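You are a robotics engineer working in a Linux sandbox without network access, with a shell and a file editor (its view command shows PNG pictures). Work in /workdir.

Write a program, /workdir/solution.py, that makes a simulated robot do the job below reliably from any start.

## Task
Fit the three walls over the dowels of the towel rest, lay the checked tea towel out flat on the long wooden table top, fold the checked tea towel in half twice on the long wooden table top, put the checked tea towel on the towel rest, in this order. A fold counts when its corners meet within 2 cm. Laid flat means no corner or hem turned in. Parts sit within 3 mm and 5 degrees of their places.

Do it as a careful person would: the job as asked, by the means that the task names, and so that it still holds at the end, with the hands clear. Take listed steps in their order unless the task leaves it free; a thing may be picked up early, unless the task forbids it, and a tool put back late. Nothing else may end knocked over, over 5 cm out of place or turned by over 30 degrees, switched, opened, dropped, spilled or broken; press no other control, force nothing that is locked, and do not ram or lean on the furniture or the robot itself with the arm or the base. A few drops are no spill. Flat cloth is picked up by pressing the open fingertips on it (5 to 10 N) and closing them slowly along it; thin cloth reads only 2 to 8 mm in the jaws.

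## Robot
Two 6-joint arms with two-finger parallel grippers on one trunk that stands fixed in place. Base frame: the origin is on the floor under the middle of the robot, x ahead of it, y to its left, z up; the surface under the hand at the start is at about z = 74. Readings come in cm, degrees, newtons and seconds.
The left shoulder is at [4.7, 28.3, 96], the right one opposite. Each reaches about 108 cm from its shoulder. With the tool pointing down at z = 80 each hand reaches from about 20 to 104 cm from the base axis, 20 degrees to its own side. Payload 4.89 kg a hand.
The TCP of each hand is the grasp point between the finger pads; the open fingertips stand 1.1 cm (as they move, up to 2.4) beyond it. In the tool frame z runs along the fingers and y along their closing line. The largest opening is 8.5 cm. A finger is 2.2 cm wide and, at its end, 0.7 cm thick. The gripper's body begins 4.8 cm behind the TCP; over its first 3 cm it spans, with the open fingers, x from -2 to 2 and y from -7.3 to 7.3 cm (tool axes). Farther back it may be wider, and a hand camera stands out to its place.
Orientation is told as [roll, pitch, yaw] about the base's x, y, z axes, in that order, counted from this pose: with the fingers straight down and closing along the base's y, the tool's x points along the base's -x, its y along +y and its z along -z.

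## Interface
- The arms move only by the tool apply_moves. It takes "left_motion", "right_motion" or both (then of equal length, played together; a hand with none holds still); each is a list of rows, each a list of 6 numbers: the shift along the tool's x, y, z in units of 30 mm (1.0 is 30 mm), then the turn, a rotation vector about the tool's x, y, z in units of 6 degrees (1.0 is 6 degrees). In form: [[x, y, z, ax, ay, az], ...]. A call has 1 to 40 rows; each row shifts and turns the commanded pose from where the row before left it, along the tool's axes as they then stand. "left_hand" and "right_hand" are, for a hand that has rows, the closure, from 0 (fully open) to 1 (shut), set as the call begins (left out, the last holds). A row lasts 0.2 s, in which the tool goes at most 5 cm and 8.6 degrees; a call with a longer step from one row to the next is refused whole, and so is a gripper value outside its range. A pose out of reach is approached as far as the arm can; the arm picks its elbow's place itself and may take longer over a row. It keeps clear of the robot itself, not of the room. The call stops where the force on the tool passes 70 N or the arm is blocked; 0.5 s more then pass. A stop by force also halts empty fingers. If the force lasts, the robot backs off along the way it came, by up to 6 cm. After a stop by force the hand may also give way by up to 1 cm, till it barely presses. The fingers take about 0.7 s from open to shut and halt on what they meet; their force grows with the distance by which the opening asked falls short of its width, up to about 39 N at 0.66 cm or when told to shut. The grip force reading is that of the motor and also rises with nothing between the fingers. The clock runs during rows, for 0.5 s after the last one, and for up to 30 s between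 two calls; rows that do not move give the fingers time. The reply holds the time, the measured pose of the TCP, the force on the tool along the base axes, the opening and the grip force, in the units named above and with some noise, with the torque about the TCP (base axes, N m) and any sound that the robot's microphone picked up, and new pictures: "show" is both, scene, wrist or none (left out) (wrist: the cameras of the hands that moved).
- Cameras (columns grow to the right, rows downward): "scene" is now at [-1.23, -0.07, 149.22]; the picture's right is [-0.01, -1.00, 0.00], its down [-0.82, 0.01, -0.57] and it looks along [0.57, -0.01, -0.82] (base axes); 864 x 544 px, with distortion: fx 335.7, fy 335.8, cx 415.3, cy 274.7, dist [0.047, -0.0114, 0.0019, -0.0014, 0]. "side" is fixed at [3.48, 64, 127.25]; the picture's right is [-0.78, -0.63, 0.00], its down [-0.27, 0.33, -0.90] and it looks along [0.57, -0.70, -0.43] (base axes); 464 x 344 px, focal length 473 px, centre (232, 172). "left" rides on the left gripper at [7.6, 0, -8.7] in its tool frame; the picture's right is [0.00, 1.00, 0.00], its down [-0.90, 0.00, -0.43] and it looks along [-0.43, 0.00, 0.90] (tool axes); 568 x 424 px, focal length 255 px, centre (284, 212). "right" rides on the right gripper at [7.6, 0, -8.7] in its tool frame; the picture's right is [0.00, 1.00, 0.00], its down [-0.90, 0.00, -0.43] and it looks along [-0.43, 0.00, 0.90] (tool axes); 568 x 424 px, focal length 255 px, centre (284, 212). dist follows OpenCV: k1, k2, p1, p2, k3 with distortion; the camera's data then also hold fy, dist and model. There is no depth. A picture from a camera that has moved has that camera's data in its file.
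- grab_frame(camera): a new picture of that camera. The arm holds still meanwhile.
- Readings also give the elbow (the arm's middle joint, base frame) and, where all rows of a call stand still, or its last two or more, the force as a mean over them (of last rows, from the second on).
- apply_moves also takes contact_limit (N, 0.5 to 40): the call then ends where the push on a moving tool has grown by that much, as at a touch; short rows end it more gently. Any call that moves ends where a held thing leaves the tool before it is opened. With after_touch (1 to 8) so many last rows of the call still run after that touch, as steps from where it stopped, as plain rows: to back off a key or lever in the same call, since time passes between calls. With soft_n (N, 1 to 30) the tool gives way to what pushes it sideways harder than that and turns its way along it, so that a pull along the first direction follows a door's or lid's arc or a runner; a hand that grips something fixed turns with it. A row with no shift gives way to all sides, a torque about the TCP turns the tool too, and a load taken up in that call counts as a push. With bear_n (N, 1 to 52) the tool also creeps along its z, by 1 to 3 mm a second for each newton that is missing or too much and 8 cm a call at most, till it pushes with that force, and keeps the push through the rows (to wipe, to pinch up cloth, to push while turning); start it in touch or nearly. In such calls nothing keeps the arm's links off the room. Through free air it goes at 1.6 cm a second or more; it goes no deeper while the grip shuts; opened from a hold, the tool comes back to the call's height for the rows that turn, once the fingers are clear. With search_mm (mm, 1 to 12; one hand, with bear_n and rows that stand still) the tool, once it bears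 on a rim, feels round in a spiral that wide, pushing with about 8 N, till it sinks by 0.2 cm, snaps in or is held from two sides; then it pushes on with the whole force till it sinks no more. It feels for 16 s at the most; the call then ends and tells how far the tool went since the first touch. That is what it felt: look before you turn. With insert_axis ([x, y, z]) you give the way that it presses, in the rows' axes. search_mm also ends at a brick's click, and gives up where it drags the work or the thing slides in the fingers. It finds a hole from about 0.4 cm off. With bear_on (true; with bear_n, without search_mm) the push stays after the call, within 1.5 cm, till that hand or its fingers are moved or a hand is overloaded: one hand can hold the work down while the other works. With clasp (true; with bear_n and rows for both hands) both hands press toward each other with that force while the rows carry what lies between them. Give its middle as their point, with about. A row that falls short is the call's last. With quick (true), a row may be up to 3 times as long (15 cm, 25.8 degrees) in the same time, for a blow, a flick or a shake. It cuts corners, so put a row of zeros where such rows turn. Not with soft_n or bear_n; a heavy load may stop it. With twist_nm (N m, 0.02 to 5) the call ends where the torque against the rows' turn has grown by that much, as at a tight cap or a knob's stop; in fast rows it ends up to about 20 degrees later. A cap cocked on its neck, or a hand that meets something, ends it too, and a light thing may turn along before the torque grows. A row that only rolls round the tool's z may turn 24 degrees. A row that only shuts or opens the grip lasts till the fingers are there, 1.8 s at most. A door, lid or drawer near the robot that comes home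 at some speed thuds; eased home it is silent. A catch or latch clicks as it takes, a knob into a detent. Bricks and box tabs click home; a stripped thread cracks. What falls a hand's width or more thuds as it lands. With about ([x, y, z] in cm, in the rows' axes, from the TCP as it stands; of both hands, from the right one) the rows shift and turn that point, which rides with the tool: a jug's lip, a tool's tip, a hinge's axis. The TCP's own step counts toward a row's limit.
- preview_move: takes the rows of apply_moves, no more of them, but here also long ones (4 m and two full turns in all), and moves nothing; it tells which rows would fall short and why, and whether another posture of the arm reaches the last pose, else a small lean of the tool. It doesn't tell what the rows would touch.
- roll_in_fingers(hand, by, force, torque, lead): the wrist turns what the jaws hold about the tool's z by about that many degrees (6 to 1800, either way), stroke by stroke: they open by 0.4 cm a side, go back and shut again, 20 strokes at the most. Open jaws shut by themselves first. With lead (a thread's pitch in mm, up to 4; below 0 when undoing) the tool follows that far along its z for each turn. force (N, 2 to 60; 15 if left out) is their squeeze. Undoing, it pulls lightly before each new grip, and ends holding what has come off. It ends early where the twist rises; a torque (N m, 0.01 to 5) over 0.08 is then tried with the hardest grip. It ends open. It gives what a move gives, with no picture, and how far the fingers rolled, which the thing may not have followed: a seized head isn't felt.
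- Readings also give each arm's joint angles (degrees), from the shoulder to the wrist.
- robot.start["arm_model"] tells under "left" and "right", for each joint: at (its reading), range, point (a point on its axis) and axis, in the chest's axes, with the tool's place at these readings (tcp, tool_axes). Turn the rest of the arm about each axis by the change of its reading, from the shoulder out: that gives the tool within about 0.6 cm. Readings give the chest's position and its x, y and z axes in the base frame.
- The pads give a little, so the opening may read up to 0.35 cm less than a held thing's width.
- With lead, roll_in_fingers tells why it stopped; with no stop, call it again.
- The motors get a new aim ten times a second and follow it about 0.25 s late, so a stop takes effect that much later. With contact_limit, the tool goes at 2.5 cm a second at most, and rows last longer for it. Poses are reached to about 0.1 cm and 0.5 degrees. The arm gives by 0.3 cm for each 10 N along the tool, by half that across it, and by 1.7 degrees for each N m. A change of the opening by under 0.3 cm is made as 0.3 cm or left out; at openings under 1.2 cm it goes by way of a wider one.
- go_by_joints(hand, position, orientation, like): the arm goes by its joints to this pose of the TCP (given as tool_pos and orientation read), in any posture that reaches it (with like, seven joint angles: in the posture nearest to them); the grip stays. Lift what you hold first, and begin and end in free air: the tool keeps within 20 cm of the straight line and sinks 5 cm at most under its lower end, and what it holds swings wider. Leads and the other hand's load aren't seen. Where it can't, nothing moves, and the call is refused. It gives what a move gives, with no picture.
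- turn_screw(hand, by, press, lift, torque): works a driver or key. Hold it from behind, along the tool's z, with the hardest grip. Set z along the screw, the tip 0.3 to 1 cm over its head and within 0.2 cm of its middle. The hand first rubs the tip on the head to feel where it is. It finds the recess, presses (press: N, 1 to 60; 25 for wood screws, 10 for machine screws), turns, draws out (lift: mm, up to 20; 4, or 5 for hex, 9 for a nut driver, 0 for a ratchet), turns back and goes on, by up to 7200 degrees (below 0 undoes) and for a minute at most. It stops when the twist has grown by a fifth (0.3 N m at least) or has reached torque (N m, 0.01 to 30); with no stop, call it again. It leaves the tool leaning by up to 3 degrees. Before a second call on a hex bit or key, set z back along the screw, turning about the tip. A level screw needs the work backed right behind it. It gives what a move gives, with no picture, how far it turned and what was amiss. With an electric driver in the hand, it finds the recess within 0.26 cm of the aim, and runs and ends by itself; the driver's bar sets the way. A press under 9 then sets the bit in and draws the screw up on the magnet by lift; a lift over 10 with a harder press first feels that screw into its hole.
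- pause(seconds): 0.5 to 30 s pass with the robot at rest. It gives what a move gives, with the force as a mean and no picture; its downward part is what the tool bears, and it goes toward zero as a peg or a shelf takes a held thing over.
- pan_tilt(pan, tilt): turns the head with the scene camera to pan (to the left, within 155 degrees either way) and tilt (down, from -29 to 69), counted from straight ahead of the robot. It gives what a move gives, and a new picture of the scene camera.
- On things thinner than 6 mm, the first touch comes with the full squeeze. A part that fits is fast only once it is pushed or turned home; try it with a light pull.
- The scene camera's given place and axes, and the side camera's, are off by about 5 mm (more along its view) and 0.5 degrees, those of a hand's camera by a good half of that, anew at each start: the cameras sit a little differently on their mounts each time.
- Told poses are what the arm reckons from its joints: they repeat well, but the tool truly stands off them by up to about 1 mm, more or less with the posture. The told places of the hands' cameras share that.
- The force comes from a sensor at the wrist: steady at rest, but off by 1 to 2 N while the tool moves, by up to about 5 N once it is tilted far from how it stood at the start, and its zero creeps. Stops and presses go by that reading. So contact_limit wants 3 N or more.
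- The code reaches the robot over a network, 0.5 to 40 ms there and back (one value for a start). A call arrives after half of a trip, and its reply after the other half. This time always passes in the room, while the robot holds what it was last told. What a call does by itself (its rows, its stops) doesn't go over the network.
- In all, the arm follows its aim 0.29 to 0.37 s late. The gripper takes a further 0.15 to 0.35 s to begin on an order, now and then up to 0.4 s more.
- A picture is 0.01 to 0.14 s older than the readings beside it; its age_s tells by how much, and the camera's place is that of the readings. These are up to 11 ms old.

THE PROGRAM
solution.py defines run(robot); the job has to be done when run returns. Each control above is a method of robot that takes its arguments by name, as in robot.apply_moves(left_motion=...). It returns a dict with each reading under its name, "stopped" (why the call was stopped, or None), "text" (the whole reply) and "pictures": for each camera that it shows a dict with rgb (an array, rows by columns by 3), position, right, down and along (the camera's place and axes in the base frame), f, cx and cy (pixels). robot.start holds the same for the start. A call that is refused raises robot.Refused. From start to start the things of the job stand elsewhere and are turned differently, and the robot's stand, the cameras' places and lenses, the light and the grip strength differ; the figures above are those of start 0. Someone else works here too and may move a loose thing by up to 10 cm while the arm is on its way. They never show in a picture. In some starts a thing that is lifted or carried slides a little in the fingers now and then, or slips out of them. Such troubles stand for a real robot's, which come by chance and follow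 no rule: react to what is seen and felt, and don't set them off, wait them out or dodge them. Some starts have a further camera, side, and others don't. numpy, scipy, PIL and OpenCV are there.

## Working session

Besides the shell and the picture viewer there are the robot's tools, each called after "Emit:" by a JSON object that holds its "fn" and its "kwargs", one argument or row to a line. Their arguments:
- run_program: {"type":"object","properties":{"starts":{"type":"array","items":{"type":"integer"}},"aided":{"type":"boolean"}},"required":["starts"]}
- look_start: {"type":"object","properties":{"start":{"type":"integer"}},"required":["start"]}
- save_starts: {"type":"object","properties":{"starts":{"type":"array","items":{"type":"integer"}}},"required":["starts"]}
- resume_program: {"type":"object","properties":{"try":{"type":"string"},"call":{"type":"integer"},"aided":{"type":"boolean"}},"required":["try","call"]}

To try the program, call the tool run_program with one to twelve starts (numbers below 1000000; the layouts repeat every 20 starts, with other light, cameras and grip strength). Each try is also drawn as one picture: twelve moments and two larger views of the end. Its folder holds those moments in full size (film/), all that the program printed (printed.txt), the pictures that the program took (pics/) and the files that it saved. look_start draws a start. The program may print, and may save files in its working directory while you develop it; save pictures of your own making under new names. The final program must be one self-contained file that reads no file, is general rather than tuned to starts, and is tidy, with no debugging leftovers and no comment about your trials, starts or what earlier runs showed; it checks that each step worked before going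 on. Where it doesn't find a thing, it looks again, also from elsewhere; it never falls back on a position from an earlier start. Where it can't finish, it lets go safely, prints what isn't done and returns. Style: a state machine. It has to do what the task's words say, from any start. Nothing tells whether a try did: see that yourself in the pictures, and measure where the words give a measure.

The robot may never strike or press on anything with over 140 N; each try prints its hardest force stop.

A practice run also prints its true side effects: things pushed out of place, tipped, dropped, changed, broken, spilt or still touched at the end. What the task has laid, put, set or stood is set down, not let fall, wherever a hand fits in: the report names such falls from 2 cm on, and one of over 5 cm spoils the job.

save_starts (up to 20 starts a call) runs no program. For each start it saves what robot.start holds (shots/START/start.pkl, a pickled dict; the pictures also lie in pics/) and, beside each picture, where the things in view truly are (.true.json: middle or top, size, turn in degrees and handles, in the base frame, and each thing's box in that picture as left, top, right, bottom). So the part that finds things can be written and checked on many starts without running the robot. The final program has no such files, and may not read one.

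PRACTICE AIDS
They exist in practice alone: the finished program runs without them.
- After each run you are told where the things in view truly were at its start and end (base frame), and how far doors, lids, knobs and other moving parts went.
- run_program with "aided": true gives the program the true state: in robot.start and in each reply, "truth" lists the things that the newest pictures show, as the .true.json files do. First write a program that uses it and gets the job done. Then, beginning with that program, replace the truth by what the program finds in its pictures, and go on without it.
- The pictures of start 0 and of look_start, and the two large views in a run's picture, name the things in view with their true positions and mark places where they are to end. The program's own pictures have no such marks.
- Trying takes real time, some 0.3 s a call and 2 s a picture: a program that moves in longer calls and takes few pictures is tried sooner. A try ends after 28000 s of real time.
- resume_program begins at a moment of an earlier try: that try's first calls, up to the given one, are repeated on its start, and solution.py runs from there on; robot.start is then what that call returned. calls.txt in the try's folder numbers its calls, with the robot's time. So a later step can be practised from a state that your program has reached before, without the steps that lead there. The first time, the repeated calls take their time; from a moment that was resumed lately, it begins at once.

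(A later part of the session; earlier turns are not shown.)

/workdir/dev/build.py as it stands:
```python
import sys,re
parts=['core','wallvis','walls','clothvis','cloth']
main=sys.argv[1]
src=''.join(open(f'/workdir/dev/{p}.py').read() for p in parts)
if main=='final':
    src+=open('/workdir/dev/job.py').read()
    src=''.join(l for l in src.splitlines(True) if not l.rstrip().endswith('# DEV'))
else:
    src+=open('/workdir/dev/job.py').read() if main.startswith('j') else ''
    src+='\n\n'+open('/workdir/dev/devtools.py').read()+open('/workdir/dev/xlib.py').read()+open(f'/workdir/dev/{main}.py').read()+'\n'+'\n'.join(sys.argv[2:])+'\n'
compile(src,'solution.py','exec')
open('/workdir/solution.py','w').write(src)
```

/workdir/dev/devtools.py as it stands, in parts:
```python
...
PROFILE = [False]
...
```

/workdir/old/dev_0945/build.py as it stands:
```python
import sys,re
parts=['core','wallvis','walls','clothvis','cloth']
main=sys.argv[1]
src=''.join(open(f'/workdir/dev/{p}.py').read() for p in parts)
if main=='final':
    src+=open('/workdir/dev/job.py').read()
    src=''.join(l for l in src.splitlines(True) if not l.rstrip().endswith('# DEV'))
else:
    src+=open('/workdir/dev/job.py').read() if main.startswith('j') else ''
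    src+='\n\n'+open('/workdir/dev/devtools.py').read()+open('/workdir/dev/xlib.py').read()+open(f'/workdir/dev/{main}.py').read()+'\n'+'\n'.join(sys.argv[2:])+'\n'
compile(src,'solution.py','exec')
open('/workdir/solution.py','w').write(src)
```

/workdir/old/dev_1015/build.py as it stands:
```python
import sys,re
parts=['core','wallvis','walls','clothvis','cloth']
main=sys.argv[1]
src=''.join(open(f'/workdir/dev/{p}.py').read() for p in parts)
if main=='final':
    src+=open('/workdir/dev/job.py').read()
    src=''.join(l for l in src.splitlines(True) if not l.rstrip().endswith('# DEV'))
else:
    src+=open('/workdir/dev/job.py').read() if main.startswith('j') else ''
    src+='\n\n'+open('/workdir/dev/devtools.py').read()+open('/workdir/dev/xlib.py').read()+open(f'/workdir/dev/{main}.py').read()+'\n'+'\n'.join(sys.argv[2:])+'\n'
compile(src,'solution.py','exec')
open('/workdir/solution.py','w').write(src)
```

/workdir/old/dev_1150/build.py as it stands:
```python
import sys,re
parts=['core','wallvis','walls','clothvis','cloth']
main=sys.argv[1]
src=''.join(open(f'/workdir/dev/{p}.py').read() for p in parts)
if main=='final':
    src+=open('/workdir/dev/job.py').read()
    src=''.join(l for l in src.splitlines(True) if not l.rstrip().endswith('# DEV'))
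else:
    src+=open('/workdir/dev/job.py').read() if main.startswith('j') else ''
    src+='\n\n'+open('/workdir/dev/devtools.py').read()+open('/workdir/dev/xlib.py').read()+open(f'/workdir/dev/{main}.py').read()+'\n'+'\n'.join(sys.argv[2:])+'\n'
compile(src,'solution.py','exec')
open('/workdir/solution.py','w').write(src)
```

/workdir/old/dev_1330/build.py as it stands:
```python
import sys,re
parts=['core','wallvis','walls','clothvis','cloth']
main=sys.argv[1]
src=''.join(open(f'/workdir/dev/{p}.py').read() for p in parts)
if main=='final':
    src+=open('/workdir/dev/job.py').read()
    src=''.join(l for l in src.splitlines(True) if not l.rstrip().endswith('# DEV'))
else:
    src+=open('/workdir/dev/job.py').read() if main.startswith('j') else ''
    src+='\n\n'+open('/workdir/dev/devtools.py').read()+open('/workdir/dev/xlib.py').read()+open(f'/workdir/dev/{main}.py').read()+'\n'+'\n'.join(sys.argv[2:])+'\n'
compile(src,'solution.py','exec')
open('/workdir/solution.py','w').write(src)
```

```bash
cd /workdir && cat dev/clothvis.py && cat dev/core.py
```

```text
# ---------------------------------------------------------------- seeing the towel

TOWEL = np.array([44.5, 29.6])
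# The outlines (along x, along y) of the towel when flat, folded once and folded twice.
FLAT, HALF, QUARTER = np.array([29.0, 43.8]), np.array([29.3, 22.0]), np.array([14.9, 22.0])
HEM_TURNED_IN, DOG_EARED, PUCKERED, OPEN = range(4)


class Outline:
    """The towel as a view shows it on a level: the largest patch of red squares and the lines between them."""

    def __init__(self, view, middle, size, z=TABLE + 0.3):
        self.plan = plan = Plan(view, middle, size, 0.2, z)
        table = table_tints(Plan(view, view.on_level([view.middle], z)[0], 100, 1.0, z))
        red, yellow, bright = tints(plan.rgb, 0.7)
        self.red = plan.opened(plan.seen & (bright > 2.8) & (red - yellow - table[0] + table[1] > 0.48), 0.6)
        labels, count = ndimage.label(cv2.dilate(self.red.astype(np.uint8), plan.disc(2.2)))
        patch = labels == 1 + np.argmax(ndimage.sum(self.red, labels, range(1, max(count, 1) + 1)))
        self.mask = ndimage.binary_fill_holes(plan.closed(self.red & patch, 2.2))
        self.points = plan.place(np.argwhere(self.mask)[:, ::-1])
        self.area = len(self.points) * plan.step ** 2
        self.whole = not (patch & ~ndimage.binary_erosion(plan.seen)).any()

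    def tip(self, outward, among=None):
        """The point that lies farthest in a direction, and the direction from it into the cloth."""
        points = self.points if among is None else self.points[among]
        if not len(points):
            raise Setback("the towel is not where it was seen")
        reach = points @ unit(outward)
        point = points[reach > reach.max() - 0.15].mean(0)
        around = self.points[np.linalg.norm(self.points - point, axis=1) < 4.5]
        return point, bearing(around.mean(0) - point)

    def around(self, point, radius):
        return np.linalg.norm(self.points - point, axis=1) < radius

    def covers(self, points):
        return self.plan.sample(self.mask, points) > 0.5

    def is_blunt(self, tip):
        return self.around(tip, 4.0).sum() * self.plan.step ** 2 > 17

    def corner_state(self, tip):
        """How a corner lies, by its angle and by the small red square between its hems."""
        labels = ndimage.label(self.red & self.mask)[0][self.mask]
        nearest = np.argmin(np.linalg.norm(self.points - tip, axis=1) + 99 * (labels == 0))
        square = np.sum(labels == labels[nearest]) * self.plan.step ** 2
        return HEM_TURNED_IN if square > 4.8 else DOG_EARED if self.is_blunt(tip) else PUCKERED if square < 1.8 else OPEN

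    def agrees_with(self, earlier):
        """Whether the cloth lies as in an earlier outline, wherever this one shows it."""
        plan = self.plan
        lit = ndimage.binary_erosion(plan.seen & (tints(plan.rgb)[2] > 3.5), plan.disc(2.0))
        return not plan.opened(lit & (self.mask != earlier.covers(plan.places())), 1.6).any()

    def grid_turn(self, point, radius, direction):
        """The direction of the white lines around a point, against a direction: from -45 to 45."""
        shade = cv2.GaussianBlur(self.red.astype(np.float32), (0, 0), 1.5)
        slope = cv2.Sobel(shade, cv2.CV_32F, 1, 0) + 1j * cv2.Sobel(shade, cv2.CV_32F, 0, 1)
        slope = slope[self.mask][self.around(point, radius)]
        return wrap(np.degrees(np.angle(np.sum(slope ** 4))) / 4 - direction, 90)


class Sheet:
    """The rectangle round an outline. Its own x runs about along the base's, whichever side is longer."""

    def __init__(self, outline):
        self.outline = outline
        turn = wrap(cv2.minAreaRect(outline.points.astype(np.float32))[2], 90)
        local = placed([0, 0, -turn], outline.points)
        low, high = np.percentile(local, [0.5, 99.5], axis=0)
        self.size = (high - low) / 0.99 + outline.plan.step
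        self.frame = np.append(placed([0, 0, turn], (low + high) / 2), turn)
        self.tips = [outline.tip(placed([0, 0, turn], quadrant)) for quadrant in QUADRANTS]
        self.corners = np.array([point for point, _ in self.tips])
        depth = ndimage.distance_transform_edt(~outline.mask) * outline.plan.step
        ends = QUADRANTS * self.size / 2
        self.dent = max(outline.plan.sample(depth, placed(self.frame, np.linspace(a, b, 40))).max()
                        for a, b in zip(ends, np.roll(ends, 1, axis=0)))

    def measures(self, size, under, over, dent):
        """Whether the outline fills a rectangle of this size."""
        return bool((self.size > size - under).all() and (self.size < size + over).all() and self.dent < dent)

    def edge_tips(self, side):
        """The corners of the near (side -1) or far (1) edge, for each hand the one on its side."""
        return {"right": self.tips[0 if side < 0 else 1], "left": self.tips[3 if side < 0 else 2]}

    def corner_states(self, side):
        return [self.outline.corner_state(point) for point, _ in self.edge_tips(side).values()]

    def shows_long_edge(self, side):
        """Whether the towel lies roughly open, with a long edge on the near (side -1) or far (1) side."""
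        (right, _), (left, _) = self.edge_tips(side).values()
        return 37 < np.linalg.norm(left - right) < 46 and self.outline.area > 750

    def on_side(self, outward, along=0.0):
        """The point of the outline on one side (a unit vector in the sheet's frame), this far from its middle."""
        local = placed([0, 0, -self.frame[2]], self.outline.points - self.frame[:2])
        strip = np.abs(local @ across(outward) - along) < 1.5
        return placed(self.frame, np.max(local[strip] @ outward) * np.asarray(outward) + along * across(outward))

    def on_middle_line(self, outward):
        """The point where the white line nearest to the middle of a side runs into that side."""
        end = self.on_side(outward)
        inward = -placed([0, 0, self.frame[2]], outward)
        offsets = np.arange(-2.4, 2.41, 0.1)
        grid = end + np.linspace(0.6, 4.5, 14)[:, None, None] * inward + offsets[:, None] * across(inward)
        redness = ndimage.uniform_filter1d(self.outline.plan.sample(self.outline.red, grid).mean(0), 9)
        return end + offsets[np.argmin(redness)] * across(inward)
"""Fit the walls of the towel rest, lay the tea towel out, fold it twice and put it on the rest.

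Lengths are in cm and angles in degrees, in the base frame. A hand's pose is
[x, y, z, yaw, lean_x, lean_y]: the tool points down, is turned by yaw about the vertical and is
then leant by the horizontal rotation vector (lean_x, lean_y).
"""
import collections
import itertools

import cv2
import numpy as np
from scipy import ndimage
from scipy.optimize import least_squares
from scipy.spatial.transform import Rotation

TABLE = 74.0
TRAVEL_LEVEL = TABLE + 20.0
HANDS = ("left", "right")
TOOL_DOWN = np.diag([-1.0, 1.0, -1.0])
CAMERA_IN_TOOL = np.array([7.6, 0.0, -8.7])
FULL_OPENING = 8.5
FINGERTIP = 2.4
FINGER_THICKNESS = 1.3
ABOVE_FINGERS = 243
QUADRANTS = np.array([[-1, -1], [1, -1], [1, 1], [-1, 1]])
SIDE = {"left": 1, "right": -1}
PARKING = {"left": np.array([42, 50, TABLE + 32, 0, 0, 0]), "right": np.array([42, -32, TABLE + 32, 0, 0, 0])}
RIGHT_ASIDE = np.array([48, -66, TABLE + 32, 0, 0, 0])


class Setback(Exception):
    """A step did not go as planned; the state machine looks again and decides anew."""


# ---------------------------------------------------------------- geometry

def heading(angle):
    return np.array([np.cos(np.radians(angle)), np.sin(np.radians(angle))])


def bearing(vector):
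    return float(np.degrees(np.arctan2(vector[1], vector[0])))


def unit(vector):
    return np.asarray(vector, float) / max(np.linalg.norm(vector), 1e-9)


def across(vector):
    return np.array([-vector[1], vector[0]], float)


def wrap(angle, period=360.0, near=0.0):
    return (angle - near + period / 2) % period - period / 2 + near


def placed(frame, local):
    """Points given in a frame (x, y, turn) on the table, in the base frame."""
    axis = heading(frame[2])
    return np.asarray(frame[:2]) + np.asarray(local, float) @ np.array([axis, across(axis)])


def seen_from(frame, points):
    """Points given in the base frame, in a frame (x, y, turn) on the table."""
    return placed([0, 0, -frame[2]], np.asarray(points)[..., :2] - frame[:2])


def pose_at(xy, z, yaw=0.0, lean=(0.0, 0.0)):
    return np.array([xy[0], xy[1], z, yaw, lean[0], lean[1]], float)


def raised(pose, by):
    return pose + np.array([0, 0, by, 0, 0, 0])


def shifted(pose, by):
    return pose + np.array([by[0], by[1], 0, 0, 0, 0])


def tool_axes(pose):
    turn = Rotation.from_rotvec([pose[4], pose[5], 0], degrees=True) * Rotation.from_euler("z", pose[3], degrees=True)
    return turn.as_matrix() @ TOOL_DOWN


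def advanced(pose, by):
    """A pose moved along its fingers."""
    return pose + np.append(by * tool_axes(pose)[:, 2], np.zeros(3))


def lean_toward(direction, angle):
    """The lean that makes the fingers point that many degrees toward a level direction."""
    return -across(unit(direction)) * angle


# ---------------------------------------------------------------- pictures

class View:
    """A picture with its camera; fix is a correction (turn in degrees, shift) in the camera's axes."""

    def __init__(self, picture, fix=np.zeros(6), rows=None):
        self.picture = picture
        self.rgb = np.ascontiguousarray(picture["rgb"][:rows])
        told = np.array([picture["right"], picture["down"], picture["along"]], float).T
        self.axes = told @ Rotation.from_rotvec(fix[:3], degrees=True).as_matrix()
        self.eye = np.asarray(picture["position"], float) + told @ fix[3:]
        self.focal = np.array([picture["f"], picture.get("fy", picture["f"])], float)
        self.middle = np.array([picture["cx"], picture["cy"]], float) - 0.5
        self.dist = np.array(picture.get("dist", np.zeros(5)), float)

    def project(self, points):
        seen = (np.asarray(points, float) - self.eye) @ self.axes
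        x, y = np.moveaxis(seen[..., :2] / np.maximum(seen[..., 2:], 1e-3), -1, 0)
        if self.dist.any():
            k1, k2, p1, p2, k3 = self.dist
            r2 = np.minimum(x * x + y * y, 3.0)
            gain = 1 + r2 * (k1 + r2 * (k2 + r2 * k3))
            x, y = (x * gain + 2 * p1 * x * y + p2 * (r2 + 2 * x * x),
                    y * gain + 2 * p2 * x * y + p1 * (r2 + 2 * y * y))
        return np.stack([x, y], -1) * self.focal + self.middle

    def rays(self, pixels):
        flat = (np.asarray(pixels, float).reshape(-1, 1, 2) - self.middle) / self.focal
        flat = cv2.undistortPoints(flat, np.eye(3), self.dist)[:, 0]
        return np.c_[flat, np.ones(len(flat))] @ self.axes.T

    def on_level(self, pixels, z):
        rays = self.rays(pixels)
        return (self.eye + rays * ((z - self.eye[2]) / rays[:, 2:]))[:, :2]


class Plan:
    """What a view shows on the level z, drawn from above: columns run along x, rows along y."""

    def __init__(self, view, middle, size, step, z):
        self.view, self.step, self.z = view, step, z
        count = np.round(np.broadcast_to(size, 2) / step).astype(int)
        self.origin = np.asarray(middle[:2], float) - (count - 1) * step / 2
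        x, y = np.meshgrid(*(self.origin[i] + step * np.arange(count[i]) for i in range(2)))
        self.pixels = view.project(np.dstack([x, y, np.full_like(x, z)])).astype(np.float32)
        self.rgb = self.draw(view.rgb.astype(np.float32))
        self.seen = self.draw(np.ones(view.rgb.shape[:2], np.float32)) > 0.99

    def draw(self, image):
        return cv2.remap(image, self.pixels[..., 0], self.pixels[..., 1], cv2.INTER_LINEAR)

    def place(self, cells):
        return self.origin + self.step * np.asarray(cells, float)

    def places(self):
        return self.place(np.dstack(np.indices(self.seen.shape)[::-1]))

    def cell(self, points):
        return (np.asarray(points, float) - self.origin) / self.step

    def sample(self, image, points):
        cells = self.cell(points)
        return ndimage.map_coordinates(image.astype(np.float32), [cells[..., 1], cells[..., 0]], order=1)

    def disc(self, diameter):
        width = int(diameter / self.step) // 2 * 2 + 1
        return cv2.getStructuringElement(cv2.MORPH_ELLIPSE, (width, width))

    def opened(self, mask, diameter):
        return cv2.morphologyEx(mask.astype(np.uint8), cv2.MORPH_OPEN, self.disc(diameter)) > 0

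    def closed(self, mask, diameter):
        return cv2.morphologyEx(mask.astype(np.uint8), cv2.MORPH_CLOSE, self.disc(diameter)) > 0


def tints(rgb, blur=1.0):
    """Redness, yellowness and brightness; the first two do not change in a shadow."""
    logs = np.log(cv2.GaussianBlur(rgb.astype(np.float32), (0, 0), blur) + 4.0)
    return logs[..., 0] - logs[..., 1], logs[..., 1] - logs[..., 2], logs.mean(-1)


def table_tints(plan):
    """The tints of the bare table top, as the commonest warm and pale colour in a plan."""
    red, yellow, bright = tints(plan.rgb)
    warm = plan.seen & (yellow > 0.13) & (red < 0.3) & (bright > 4.3)
    if warm.sum() < 50:
        return 0.17, 0.3, 5.0
    return tuple(float(np.median(t[warm])) for t in (red, yellow, bright))


# ---------------------------------------------------------------- the robot

class Rig:
    """The two arms and the cameras, moved by poses in the base frame."""

    def __init__(self, robot):
        self.robot = robot
        self.now = robot.start
        self.yaw = {hand: 0.0 for hand in HANDS}
        self.fix = {camera: np.zeros(6) for camera in HANDS + ("scene",)}
        chest = np.array(robot.start["chest position"], float)
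        self.base = {hand: chest + robot.start["arm_model"][hand]["point"][0] for hand in HANDS}

    def pose(self, hand):
        turn = Rotation.from_euler("xyz", self.now[hand + "_orientation"], degrees=True)
        up = turn.apply([0, 0, 1.0])
        lean = across(unit(up[:2])) * np.degrees(np.arccos(np.clip(up[2], -1, 1)))
        level = Rotation.from_rotvec([-lean[0], -lean[1], 0], degrees=True) * turn
        yaw = wrap(bearing(level.apply([1.0, 0, 0])), near=self.yaw[hand])
        return pose_at(self.now[hand + "_tool_pos"], self.now[hand + "_tool_pos"][2], yaw, lean)

    def opening(self, hand):
        return self.now[hand + "_grip_width"]

    def force(self, hand):
        return np.array(self.now[hand + "_ft_force"], float)

    def azimuth(self, hand, point):
        """The direction of the arm's plane when its wrist is over a point."""
        offset = np.asarray(point[:2]) - self.base[hand][:2]
        return bearing(offset) + SIDE[hand] * np.degrees(np.arcsin(min(13.4 / np.linalg.norm(offset), 1.0)))

    def slack(self, hand, pose):
        """How far a pose lies inside the arm's reach; below zero it is out of reach."""
        fingers = tool_axes(pose)[:, 2]
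        wrist = pose[:3] - 24.2 * fingers
        azimuth = self.azimuth(hand, wrist)
        outward = np.append(heading(azimuth), 0)
        last_link = unit(np.cross(fingers, np.append(across(outward), 0)))
        span = wrist - 10.0 * last_link - self.base[hand]
        stretch = np.hypot(span @ outward, span[2])
        return 80.5 - stretch

    def cramped_lean(self, hand, point):
        """The lean that keeps the wrist far enough from the arm's base while the fingers work round a point."""
        inward = self.base[hand][:2] - point
        return lean_toward(inward, np.clip(2.3 * (31.5 - np.linalg.norm(inward)), 0, 25))

    def tip(self, hand):
        """The hand's pose, told for the point where its shut fingertips meet."""
        return advanced(self.pose(hand), FINGERTIP)

    def behind_tip(self, hand, tip):
        """The hand's pose for a pose of its fingertips, leant outward as far as its reach demands."""
        azimuth = self.azimuth(hand, tip)
        for angle in range(0, 60, 2):
            pose = advanced(pose_at(tip, tip[2], np.clip(tip[3], azimuth - 155, azimuth + 155),
                                    tip[4:] + lean_toward(heading(azimuth), angle)), -FINGERTIP)
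            if self.slack(hand, pose) >= 0:
                break
        return pose

    def call(self, control, **arguments):
        try:
            self.now = getattr(self.robot, control)(**arguments)
        except self.robot.Refused as refusal:
            raise Setback(f"a move was refused: {refusal}") from refusal
        for hand in HANDS:
            self.yaw[hand] = self.pose(hand)[3]
        trace(self, control, arguments)  # DEV
        return self.now

    def rows(self, hand, path):
        """The steps in the tool's axes that take a hand through these poses, from where it stands."""
        poses = [self.pose(hand)] + list(path)
        axes = [tool_axes(pose) for pose in poses]
        return [np.r_[axes[i].T @ (poses[i + 1] - poses[i])[:3] / 3.0,
                      Rotation.from_matrix(axes[i].T @ axes[i + 1]).as_rotvec(degrees=True) / 6.0].tolist()
                for i in range(len(path))]

    def reaches(self, hand, pose):
        """Whether a hand can come down to a pose from above."""
        rows = self.rows(hand, [(self.pose(hand) + raised(pose, 14)) / 2, raised(pose, 14), pose])
        return "fall short" not in self.robot.preview_move(**{hand + "_motion": rows})["text"]

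    def play(self, paths, **options):
        """Runs each hand through its poses, one a row."""
        length = len(next(iter(paths.values())))
        rows = {hand: self.rows(hand, path) for hand, path in paths.items()}
        for first in range(0, length, 40):
            for hand in paths:
                self.yaw[hand] = paths[hand][min(first + 40, length) - 1][3]
            self.call("apply_moves", **{hand + "_motion": rows[hand][first:first + 40] for hand in paths}, **options)
            if self.now["stopped"]:
                break
        return self.now["stopped"]

    def move(self, routes, speed=22.0, **options):
        """Moves the hands together through their waypoints, in straight lines (speed in cm/s)."""
        routes = {hand: np.vstack([self.pose(hand), np.atleast_2d(route)]) for hand, route in routes.items()}
        paths = {hand: [] for hand in routes}
        for leg, pace in enumerate(np.broadcast_to(speed, len(next(iter(routes.values()))) - 1)):
            steps = {hand: route[leg + 1] - route[leg] for hand, route in routes.items()}
            count = int(np.ceil(max(max(np.linalg.norm(step[:3]) / (0.2 * pace), np.linalg.norm(step[3:]) / 8.0, 1)
                                    for step in steps.values())))
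            for hand, step in steps.items():
                paths[hand] += [routes[hand][leg] + step * (i + 1) / count for i in range(count)]
        return self.play(paths, **options)

    def go(self, routes, speed=22.0, **options):
        """A move through free air, which has to arrive."""
        self.move(routes, speed, **options)
        self.check_arrival(routes)

    def glide(self, routes, speed=18.0, **options):
        """Moves the fingertips together through their waypoints, starting and ending gently."""
        routes = {hand: np.vstack([self.tip(hand), np.atleast_2d(route)]) for hand, route in routes.items()}
        legs = np.array([np.diff(route, axis=0) for route in routes.values()])
        times = np.r_[0, np.cumsum(np.maximum(np.linalg.norm(legs[..., :3], axis=-1) / speed,
                                              np.linalg.norm(legs[..., 3:], axis=-1) / 36.0).max(0) + 1e-3)]
        count, excess = int(times[-1] / 0.2) + 3, np.inf
        while excess > 1 and count < 400:
            pace = np.minimum(np.minimum(np.arange(count), np.arange(count)[::-1]) + 1, 3)
            moments = times[-1] * np.cumsum(pace) / pace.sum()
            paths = {hand: [self.behind_tip(hand, tip) for tip in
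                            np.transpose([np.interp(moments, times, column) for column in route.T])]
                     for hand, route in routes.items()}
            steps = np.array([np.diff([self.pose(hand)] + path, axis=0) for hand, path in paths.items()])
            excess = max(np.linalg.norm(steps[..., :3], axis=-1).max() / 4.8,
                         np.linalg.norm(steps[..., 3:], axis=-1).max() / 8.3)
            count = int(count * excess) + 1
        self.play(paths, **options)
        self.check_arrival(paths)

    def travel(self, tips, **options):
        """Rises, crosses and sinks to these poses of the fingertips."""
        routes = {}
        for hand, tip in tips.items():
            here = self.tip(hand)
            level = max(tip[2], min(here[2], TRAVEL_LEVEL))
            routes[hand] = [raised(here, max(min(level, TRAVEL_LEVEL) - here[2], 0)), raised(tip, level - tip[2]), tip]
        self.glide(routes, 22.0, **options)

    def park(self, hand, place=None):
        """Takes an empty hand out of the way."""
        place = PARKING[hand] if place is None else place
        if np.linalg.norm((self.tip(hand) - place)[:3]) > 2:
            self.travel({hand: place}, **jaws([hand], FULL_OPENING))

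    def check_arrival(self, routes):
        for hand, route in routes.items():
            miss = self.pose(hand) - np.atleast_2d(route)[-1]
            if self.now["stopped"] or np.linalg.norm(miss[:3]) > 1.5 or np.linalg.norm(miss[3:]) > 5:
                note("   short", hand, self.pose(hand), np.atleast_2d(route)[-1])  # DEV
                raise Setback(f"the {hand} hand's move ended early: {self.now['stopped'] or 'out of reach'}")

    def settle(self, hand, pose):
        """Takes up what a move has left of the way."""
        for _ in range(4):
            miss = self.pose(hand) - pose
            if np.linalg.norm(miss[:3]) < 0.06 and np.abs(miss[3:]).max() < 0.22:
                break
            self.move({hand: pose}, speed=5.0)

    def hold(self, hands, rows=1, **options):
        return self.play({hand: [self.pose(hand)] * rows for hand in hands}, **options)

    def look(self, camera, rows=None):
        return View(self.robot.grab_frame(camera=camera)["pictures"][camera], self.fix[camera], rows)


def jaws(hands, opening):
    """The arguments of a move that set these hands to an opening."""
    return {hand + "_hand": float(np.clip(1 - opening / FULL_OPENING, 0, 1)) for hand in hands}
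```

```bash
cd /workdir && cat dev/devtools.py dev/xlib.py dev/j2.py dev/lg.py
```

```text
import time as _time, pickle as _pickle
np.set_printoptions(precision=2, suppress=True, linewidth=220)
_LOG = open("log.txt", "w")
_T0 = _time.time()
_STATE = {"calls": 0, "t": 0.0}
def note(*a):
    print("[%4.0f|%5.1f]" % (_time.time() - _T0, _STATE["t"]), *[("%.2f" % x if isinstance(x, float) else x) for x in a], file=_LOG); _LOG.flush()
_TR = open("trace.txt", "w")
def trace(rig, control, arguments):
    n = rig.now; _STATE["t"] = n["time"]
    hs = [h for h in HANDS if h + "_motion" in arguments]
    o = {k: v for k, v in arguments.items() if not k.endswith("motion")}
    print("%.1f" % n["time"], control, [len(arguments[h + "_motion"]) for h in hs], o, *["%s %s F%s w%.2f g%.0f" % (h[0], rig.pose(h), rig.force(h), rig.opening(h), n[h + "_grasp_force"]) for h in hs], n["stopped"] or "", n.get("sound", ""), file=_TR); _TR.flush()
    extra = [l for l in n["text"].split("\n") if not l.startswith(("time", "left", "right", "chest", "head"))]
    if extra: print("     ", extra, file=_TR)
def truth_of(rig, name="checked tea towel", camera="scene", key=None):
    r = rig.robot.grab_frame(camera=camera)
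    t = [t for t in r.get("truth", []) if t["name"] == name and (key is None or key in t)]
    return t[0] if t else None
def corners_of(rig, tag, camera="scene"):
    t = truth_of(rig, camera=camera)
    if t is None and camera == "scene":
        t = truth_of(rig, camera="left")
    if t is None:
        note(tag, "no truth"); return None
    note(tag, t["own_corners"], t["lies_open"], t.get("top_z"))
    return np.array(t["own_corners"])

def patch_start(robot):
    if "left_tool_pos" not in robot.start:
        robot.start.update({k: v for k, v in robot.pause(seconds=0.5).items() if k not in robot.start})
    if "arm_model" not in robot.start:
        robot.start["arm_model"] = {"left": {"point": [[6, 42, 0]]}, "right": {"point": [[6, -42, 0]]}}

_N = {"n": 0}
def report(tag, rig, camera="scene"):
    """truth of the towel, from a fresh picture"""
    if "truth" not in rig.robot.start: return None
    t = truth_of(rig, camera=camera)
    if t is None: note(tag, "no truth"); return None
    return tell(tag, t)
def tell(tag, t):
    K = np.array(t["own_corners"])
    note(tag, t["own_corners"], t["lies_open"], t.get("top_z"), "gaps", [round(float(np.linalg.norm(K[i] - K[j])), 1) for i, j in ((0, 1), (3, 2), (0, 3), (1, 2), (0, 2), (1, 3))])
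    return K
_look = Rig.look
def _look2(self, camera, rows=None):
    r = self.robot.grab_frame(camera=camera)
    self.truth = r.get("truth", [])
    return View(r["pictures"][camera], self.fix[camera], rows)
Rig.look = _look2
def sketch(tag, outline, rig, tips=()):
    plan = outline.plan
    im = np.clip(plan.rgb, 0, 255).astype(np.uint8)[..., ::-1].copy()
    k = 3 if tag == "close" else 1
    im = cv2.resize(im, None, fx=k, fy=k, interpolation=cv2.INTER_LINEAR)
    P = lambda p: tuple(int(round(v)) for v in (plan.cell(p[:2]) + 0.5) * k - 0.5)
    c, _ = cv2.findContours(cv2.resize(outline.mask.astype(np.uint8), None, fx=k, fy=k, interpolation=0), 0, 1)
    cv2.drawContours(im, c, -1, (0, 200, 0), 1)
    t = [t for t in getattr(rig, "truth", []) if t["name"] == "checked tea towel"]
    if t:
        for p in t[0]["own_corners"]: cv2.circle(im, P(np.array(p)), 3, (255, 0, 0), -1)
        if tag == "survey": tell("   seen", t[0])
    for p, d in tips: cv2.arrowedLine(im, P(p), P(p[:2] + 4 * heading(d)), (0, 255, 255), 1)
    if tag == "survey": im = im[65:-65, 65:-65]
    im = np.ascontiguousarray(np.rot90(im[::-1]))
    _N["n"] += 1
    cv2.putText(im, "%d %s %.0f" % (_N["n"], tag, _STATE["t"]), (3, 16), 0, 0.55, (0, 0, 0), 3); cv2.putText(im, "%d %s %.0f" % (_N["n"], tag, _STATE["t"]), (3, 16), 0, 0.55, (255, 255, 255), 1)
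    cv2.imwrite("sk_%03d_%s.png" % (_N["n"], tag), im)
def keep(tag, joiner, view, close, wall, upright, standing):
    _N["n"] += 1
    truth = [t for t in getattr(joiner.rig, "truth", []) if "wall" in t["name"]]
    note("stray", wall.kind, wall.frame, "upright", [w.frame for w in upright], [(t["name"][0], t["centre"], t["yaw"], t["tilt"]) for t in truth])
    _pickle.dump(dict(view=view.picture, earlier=joiner.in_order[1].picture, close=close.picture, fix=joiner.rig.fix["right"], rest=joiner.frame, edge=joiner.edge, fitted=joiner.fitted, kind=wall.kind, standing=[(w.kind, w.holes) for w in standing], truth=truth), open("stray_%03d.pkl" % _N["n"], "wb"))
    im = close.rgb[..., ::-1].copy()
    for w, c in [(wall, (0, 255, 0))] + [(u, (255, 0, 0)) for u in upright]:
        q = close.project(np.c_[w.spine()[[0, -1]], [TABLE + 2.6] * 2]).astype(int); cv2.line(im, tuple(q[0]), tuple(q[1]), c, 1)
    cv2.imwrite("sk_%03d_stray.png" % _N["n"], im)
def oops(e):
    if not isinstance(e, Setback):
        import traceback; note(traceback.format_exc())

def snap(tag, rig, hands):
    """the hanging cloth as the head sees it, drawn on its own plane"""
    if not SNAP: return
    r = rig.robot.grab_frame(camera="scene"); v = View(r["pictures"]["scene"])
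    c = np.mean([rig.tip(h) for h in hands], axis=0)
    H = 38 if len(hands) == 2 else 60
    y, z = np.meshgrid(c[1] + np.arange(28, -28, -0.15), c[2] + np.arange(4, 4 - H, -0.15))
    px = v.project(np.dstack([np.full_like(y, c[0]), y, z])).astype(np.float32)
    im = cv2.remap(v.rgb, px[..., 0], px[..., 1], cv2.INTER_CUBIC)[..., ::-1].copy()
    t = [t for t in r.get("truth", []) if t["name"] == "checked tea towel"]
    if t:
        K = np.array(t[0]["own_corners"]); note("   snap", tag, (K - c[:3]).round(1).tolist())
        for q in v.project(K):
            d = np.linalg.norm(px - q, axis=-1); i, j = np.unravel_index(d.argmin(), d.shape); cv2.circle(im, (int(j), int(i)), 3, (255, 0, 0), -1)
    _N["n"] += 1
    cv2.putText(im, "%d %s %.0f" % (_N["n"], tag, _STATE["t"]), (3, 16), 0, 0.55, (0, 0, 0), 3); cv2.putText(im, "%d %s %.0f" % (_N["n"], tag, _STATE["t"]), (3, 16), 0, 0.55, (255, 255, 255), 1)
    cv2.imwrite("sk_%03d_snap%d.png" % (_N["n"], len(hands)), im)
SNAP = True
VARIANT = [(30, 11, 4.6)]
PROFILE = [False]
def sideview(tag, rig):
    if not PROFILE[0]: return
    ims = [rig.robot.grab_frame(camera=h)["pictures"][h]["rgb"][60:330, 134:434, ::-1] for h in HANDS]
    im = np.vstack(ims).copy()
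    _N["n"] += 1
    cv2.putText(im, "%d %s %.0f" % (_N["n"], tag, _STATE["t"]), (3, 16), 0, 0.55, (0, 0, 0), 3); cv2.putText(im, "%d %s %.0f" % (_N["n"], tag, _STATE["t"]), (3, 16), 0, 0.55, (255, 255, 255), 1)
    cv2.imwrite("sk_%03d_prof.png" % _N["n"], im)
def setup(robot, rest=(59.5, -20.5, -85.0), edge=29.1):
    patch_start(robot)
    rig = Rig(robot); f = Folder(rig, np.array(rest), edge)
    return rig, f
ORDER = {}
def stack(tag, rig, camera="scene", order=None):
    """corner offsets against their mean, top layer first"""
    t = truth_of(rig, camera=camera) or truth_of(rig, camera="left") or truth_of(rig, camera="right")
    if t is None: note(tag, "no truth"); return
    K = np.array(t["own_corners"])[list(order or ORDER["o"])]
    gap = max(np.linalg.norm(a - b) for a in K for b in K)
    note("%-10s" % tag, "mean", K.mean(0).round(1), "dx", (K[:, 0] - K[:, 0].mean()).round(1), "dy", (K[:, 1] - K[:, 1].mean()).round(1), "z", K[:, 2], "MAX %.1f" % gap, "top", t.get("top_z"), "w %.2f %.2f" % (rig.opening("left"), rig.opening("right")))
    return K
def profile(rig, point, tag="prof"):
    rig.travel({"left": pose_at(np.array(point[:2]) + [0, 3], point[2] + 3.0, -90, lean_toward([0, -1], 42))}, **jaws(["left"], 8.5))
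    v = rig.look("left"); _N["n"] += 1
    cv2.imwrite("sk_%03d_%s.png" % (_N["n"], tag), cv2.resize(v.rgb[::-1, ::-1, ::-1][90:290, 134:434], None, fx=2, fy=2, interpolation=cv2.INTER_CUBIC))
TIME_LIMIT = 560
PROFILE[0] = True
VARIANTS = [(40, 2.5, 3.5, 0), (0, 1.5, 4.5, 4.5), (25, 2, 4, 3)]
_K = [0]
def _check_walls(self):
    self.folder = self.folder or Folder(self.rig, self.joiner.frame, self.joiner.edge)
    _K[0] = int(self.joiner.frame[1] * 10) % 3
    return self.survey
def _check_laid(self):
    self.after_survey = self.check_laid
    if self.sheet.shows_long_edge(-1) or self.sheet.shows_long_edge(1):
        VARIANT[0] = VARIANTS[_K[0] % 3]; _K[0] += 1
        return self.lay_again
    return self.draw_out
Job.check_walls = _check_walls; Job.check_laid = _check_laid
import sys,re,glob
skip=('STATE survey','STATE check_','STATE locate','inspect','aim ','pressed','walls ','STATE fit_wall','STATE calibrate','calibrated','STATE put_towel','STATE put_wall','   then','   snap','hanging')
for d in sorted(glob.glob(f'/workdir/runs/{sys.argv[1]}_*')):
    if len(sys.argv)>2 and sys.argv[2]!='all' and d.split('start')[-1] not in sys.argv[2].split(','): continue
    print('==',d.split('/')[-1]); out=[]; last=''
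    for l in open(d+'/log.txt'):
        m=re.match(r'^\[ *(\d+)\| *(\d+)\.\d\] (.*)',l.rstrip())
        if not m: continue
        t,l=m.group(2),m.group(3)
        if any(l.startswith(s) or (s=='hanging' and s in l) for s in skip): continue
        l=re.sub(r' +',' ',l.replace("'",'').replace(', ',' ').replace('left','L').replace('right','R')).strip()
        if l.startswith('inserted'): l='ins%.1f'%float(re.findall(r'[-\d.]+',l)[2]); out[-1:]=[(out[-1] if out else '')+' '+l]; continue
        if l.startswith('seen'):
            v=re.search(r'\]\] ([\d.]+) ([\d.]+) gaps \[(.*)\]',l); g=sorted(map(float,v.group(3).split()))
            l='open %s'%v.group(1)+(' gaps %s'%g[:2] if g[1]<4 and g[2]>4 else ' MAXGAP %s'%g[-1] if g[-1]<6 else '')
        elif l.startswith('sheet'):
            n=list(map(float,re.findall(r'[-\d.]+',l))); l='%.1fx%.1f d%.1f'%tuple(n[:3])+(' a%.0f'%n[-1] if n[2]>2 else '')
        elif l.startswith('pinched'):
            l='p'+('h' if re.search(r'^pinched [\d.]+ \[[LR]',l) else '')+' '.join('%s%s'%(h,w) for h,w in re.findall(r'\(([LR]) ([\d.]+)',l))
        elif l.startswith('stretched'): l='span '+l.split()[1]
        elif l.startswith('smoothed'): l='slack '+l.split()[1]
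        elif l.startswith('flap'): l='flap %s %s'%(l.split()[1],l.split()[-1])
        elif l.startswith('tent'): continue
        if l.startswith(('STATE','SETBACK')):
            if l==last and 'survey' in l: continue
            out.append(t+' '+l.replace('STATE ','')[:130]); last=l
        elif out: out[-1]+=' | '+l[:150]
    print('\n'.join(out))
```

```bash
cd /workdir && cat > dev/j1.py <<'E'
TIME_LIMIT = 900
PROFILE[0] = True
E
python3 dev/build.py j1 && timeout 500 python3 dev/mock.py 0,10,1 2>&1 | tail -40
```

```text
0 edge 27.875 middle [51.67 21.75] rest [ 59.5 -20.5 -85. ]
   draw ok 31 s
   diag ok 54 s
   open ok 41 s
   again ok 44 s
   again+ ok 43 s
   smooth ok 29 s
   across ok 29 s
   along ok 40 s
   put ok 42 s
10 edge 49.575 middle [68.8  27.25] rest [ 80.9 -15.   84. ]
   draw ok 31 s
   diag ok 54 s
   open ok 37 s
   again ok 42 s
   again+ ok 43 s
   smooth ok 29 s
   across ok 30 s
   along ok 40 s
   put ok 43 s
1 edge 19.175 middle [49.8  26.05] rest [ 50.6 -16.2 -89. ]
   draw ok 31 s
   diag ok 54 s
   open ok 39 s
   again ok 43 s
   again+ ok 43 s
   smooth ok 28 s
   across ok 29 s
   along ok 41 s
   put ok 42 s
```

```bash
cd /workdir && python3 dev/build.py j1
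```

```text
(no output)
```

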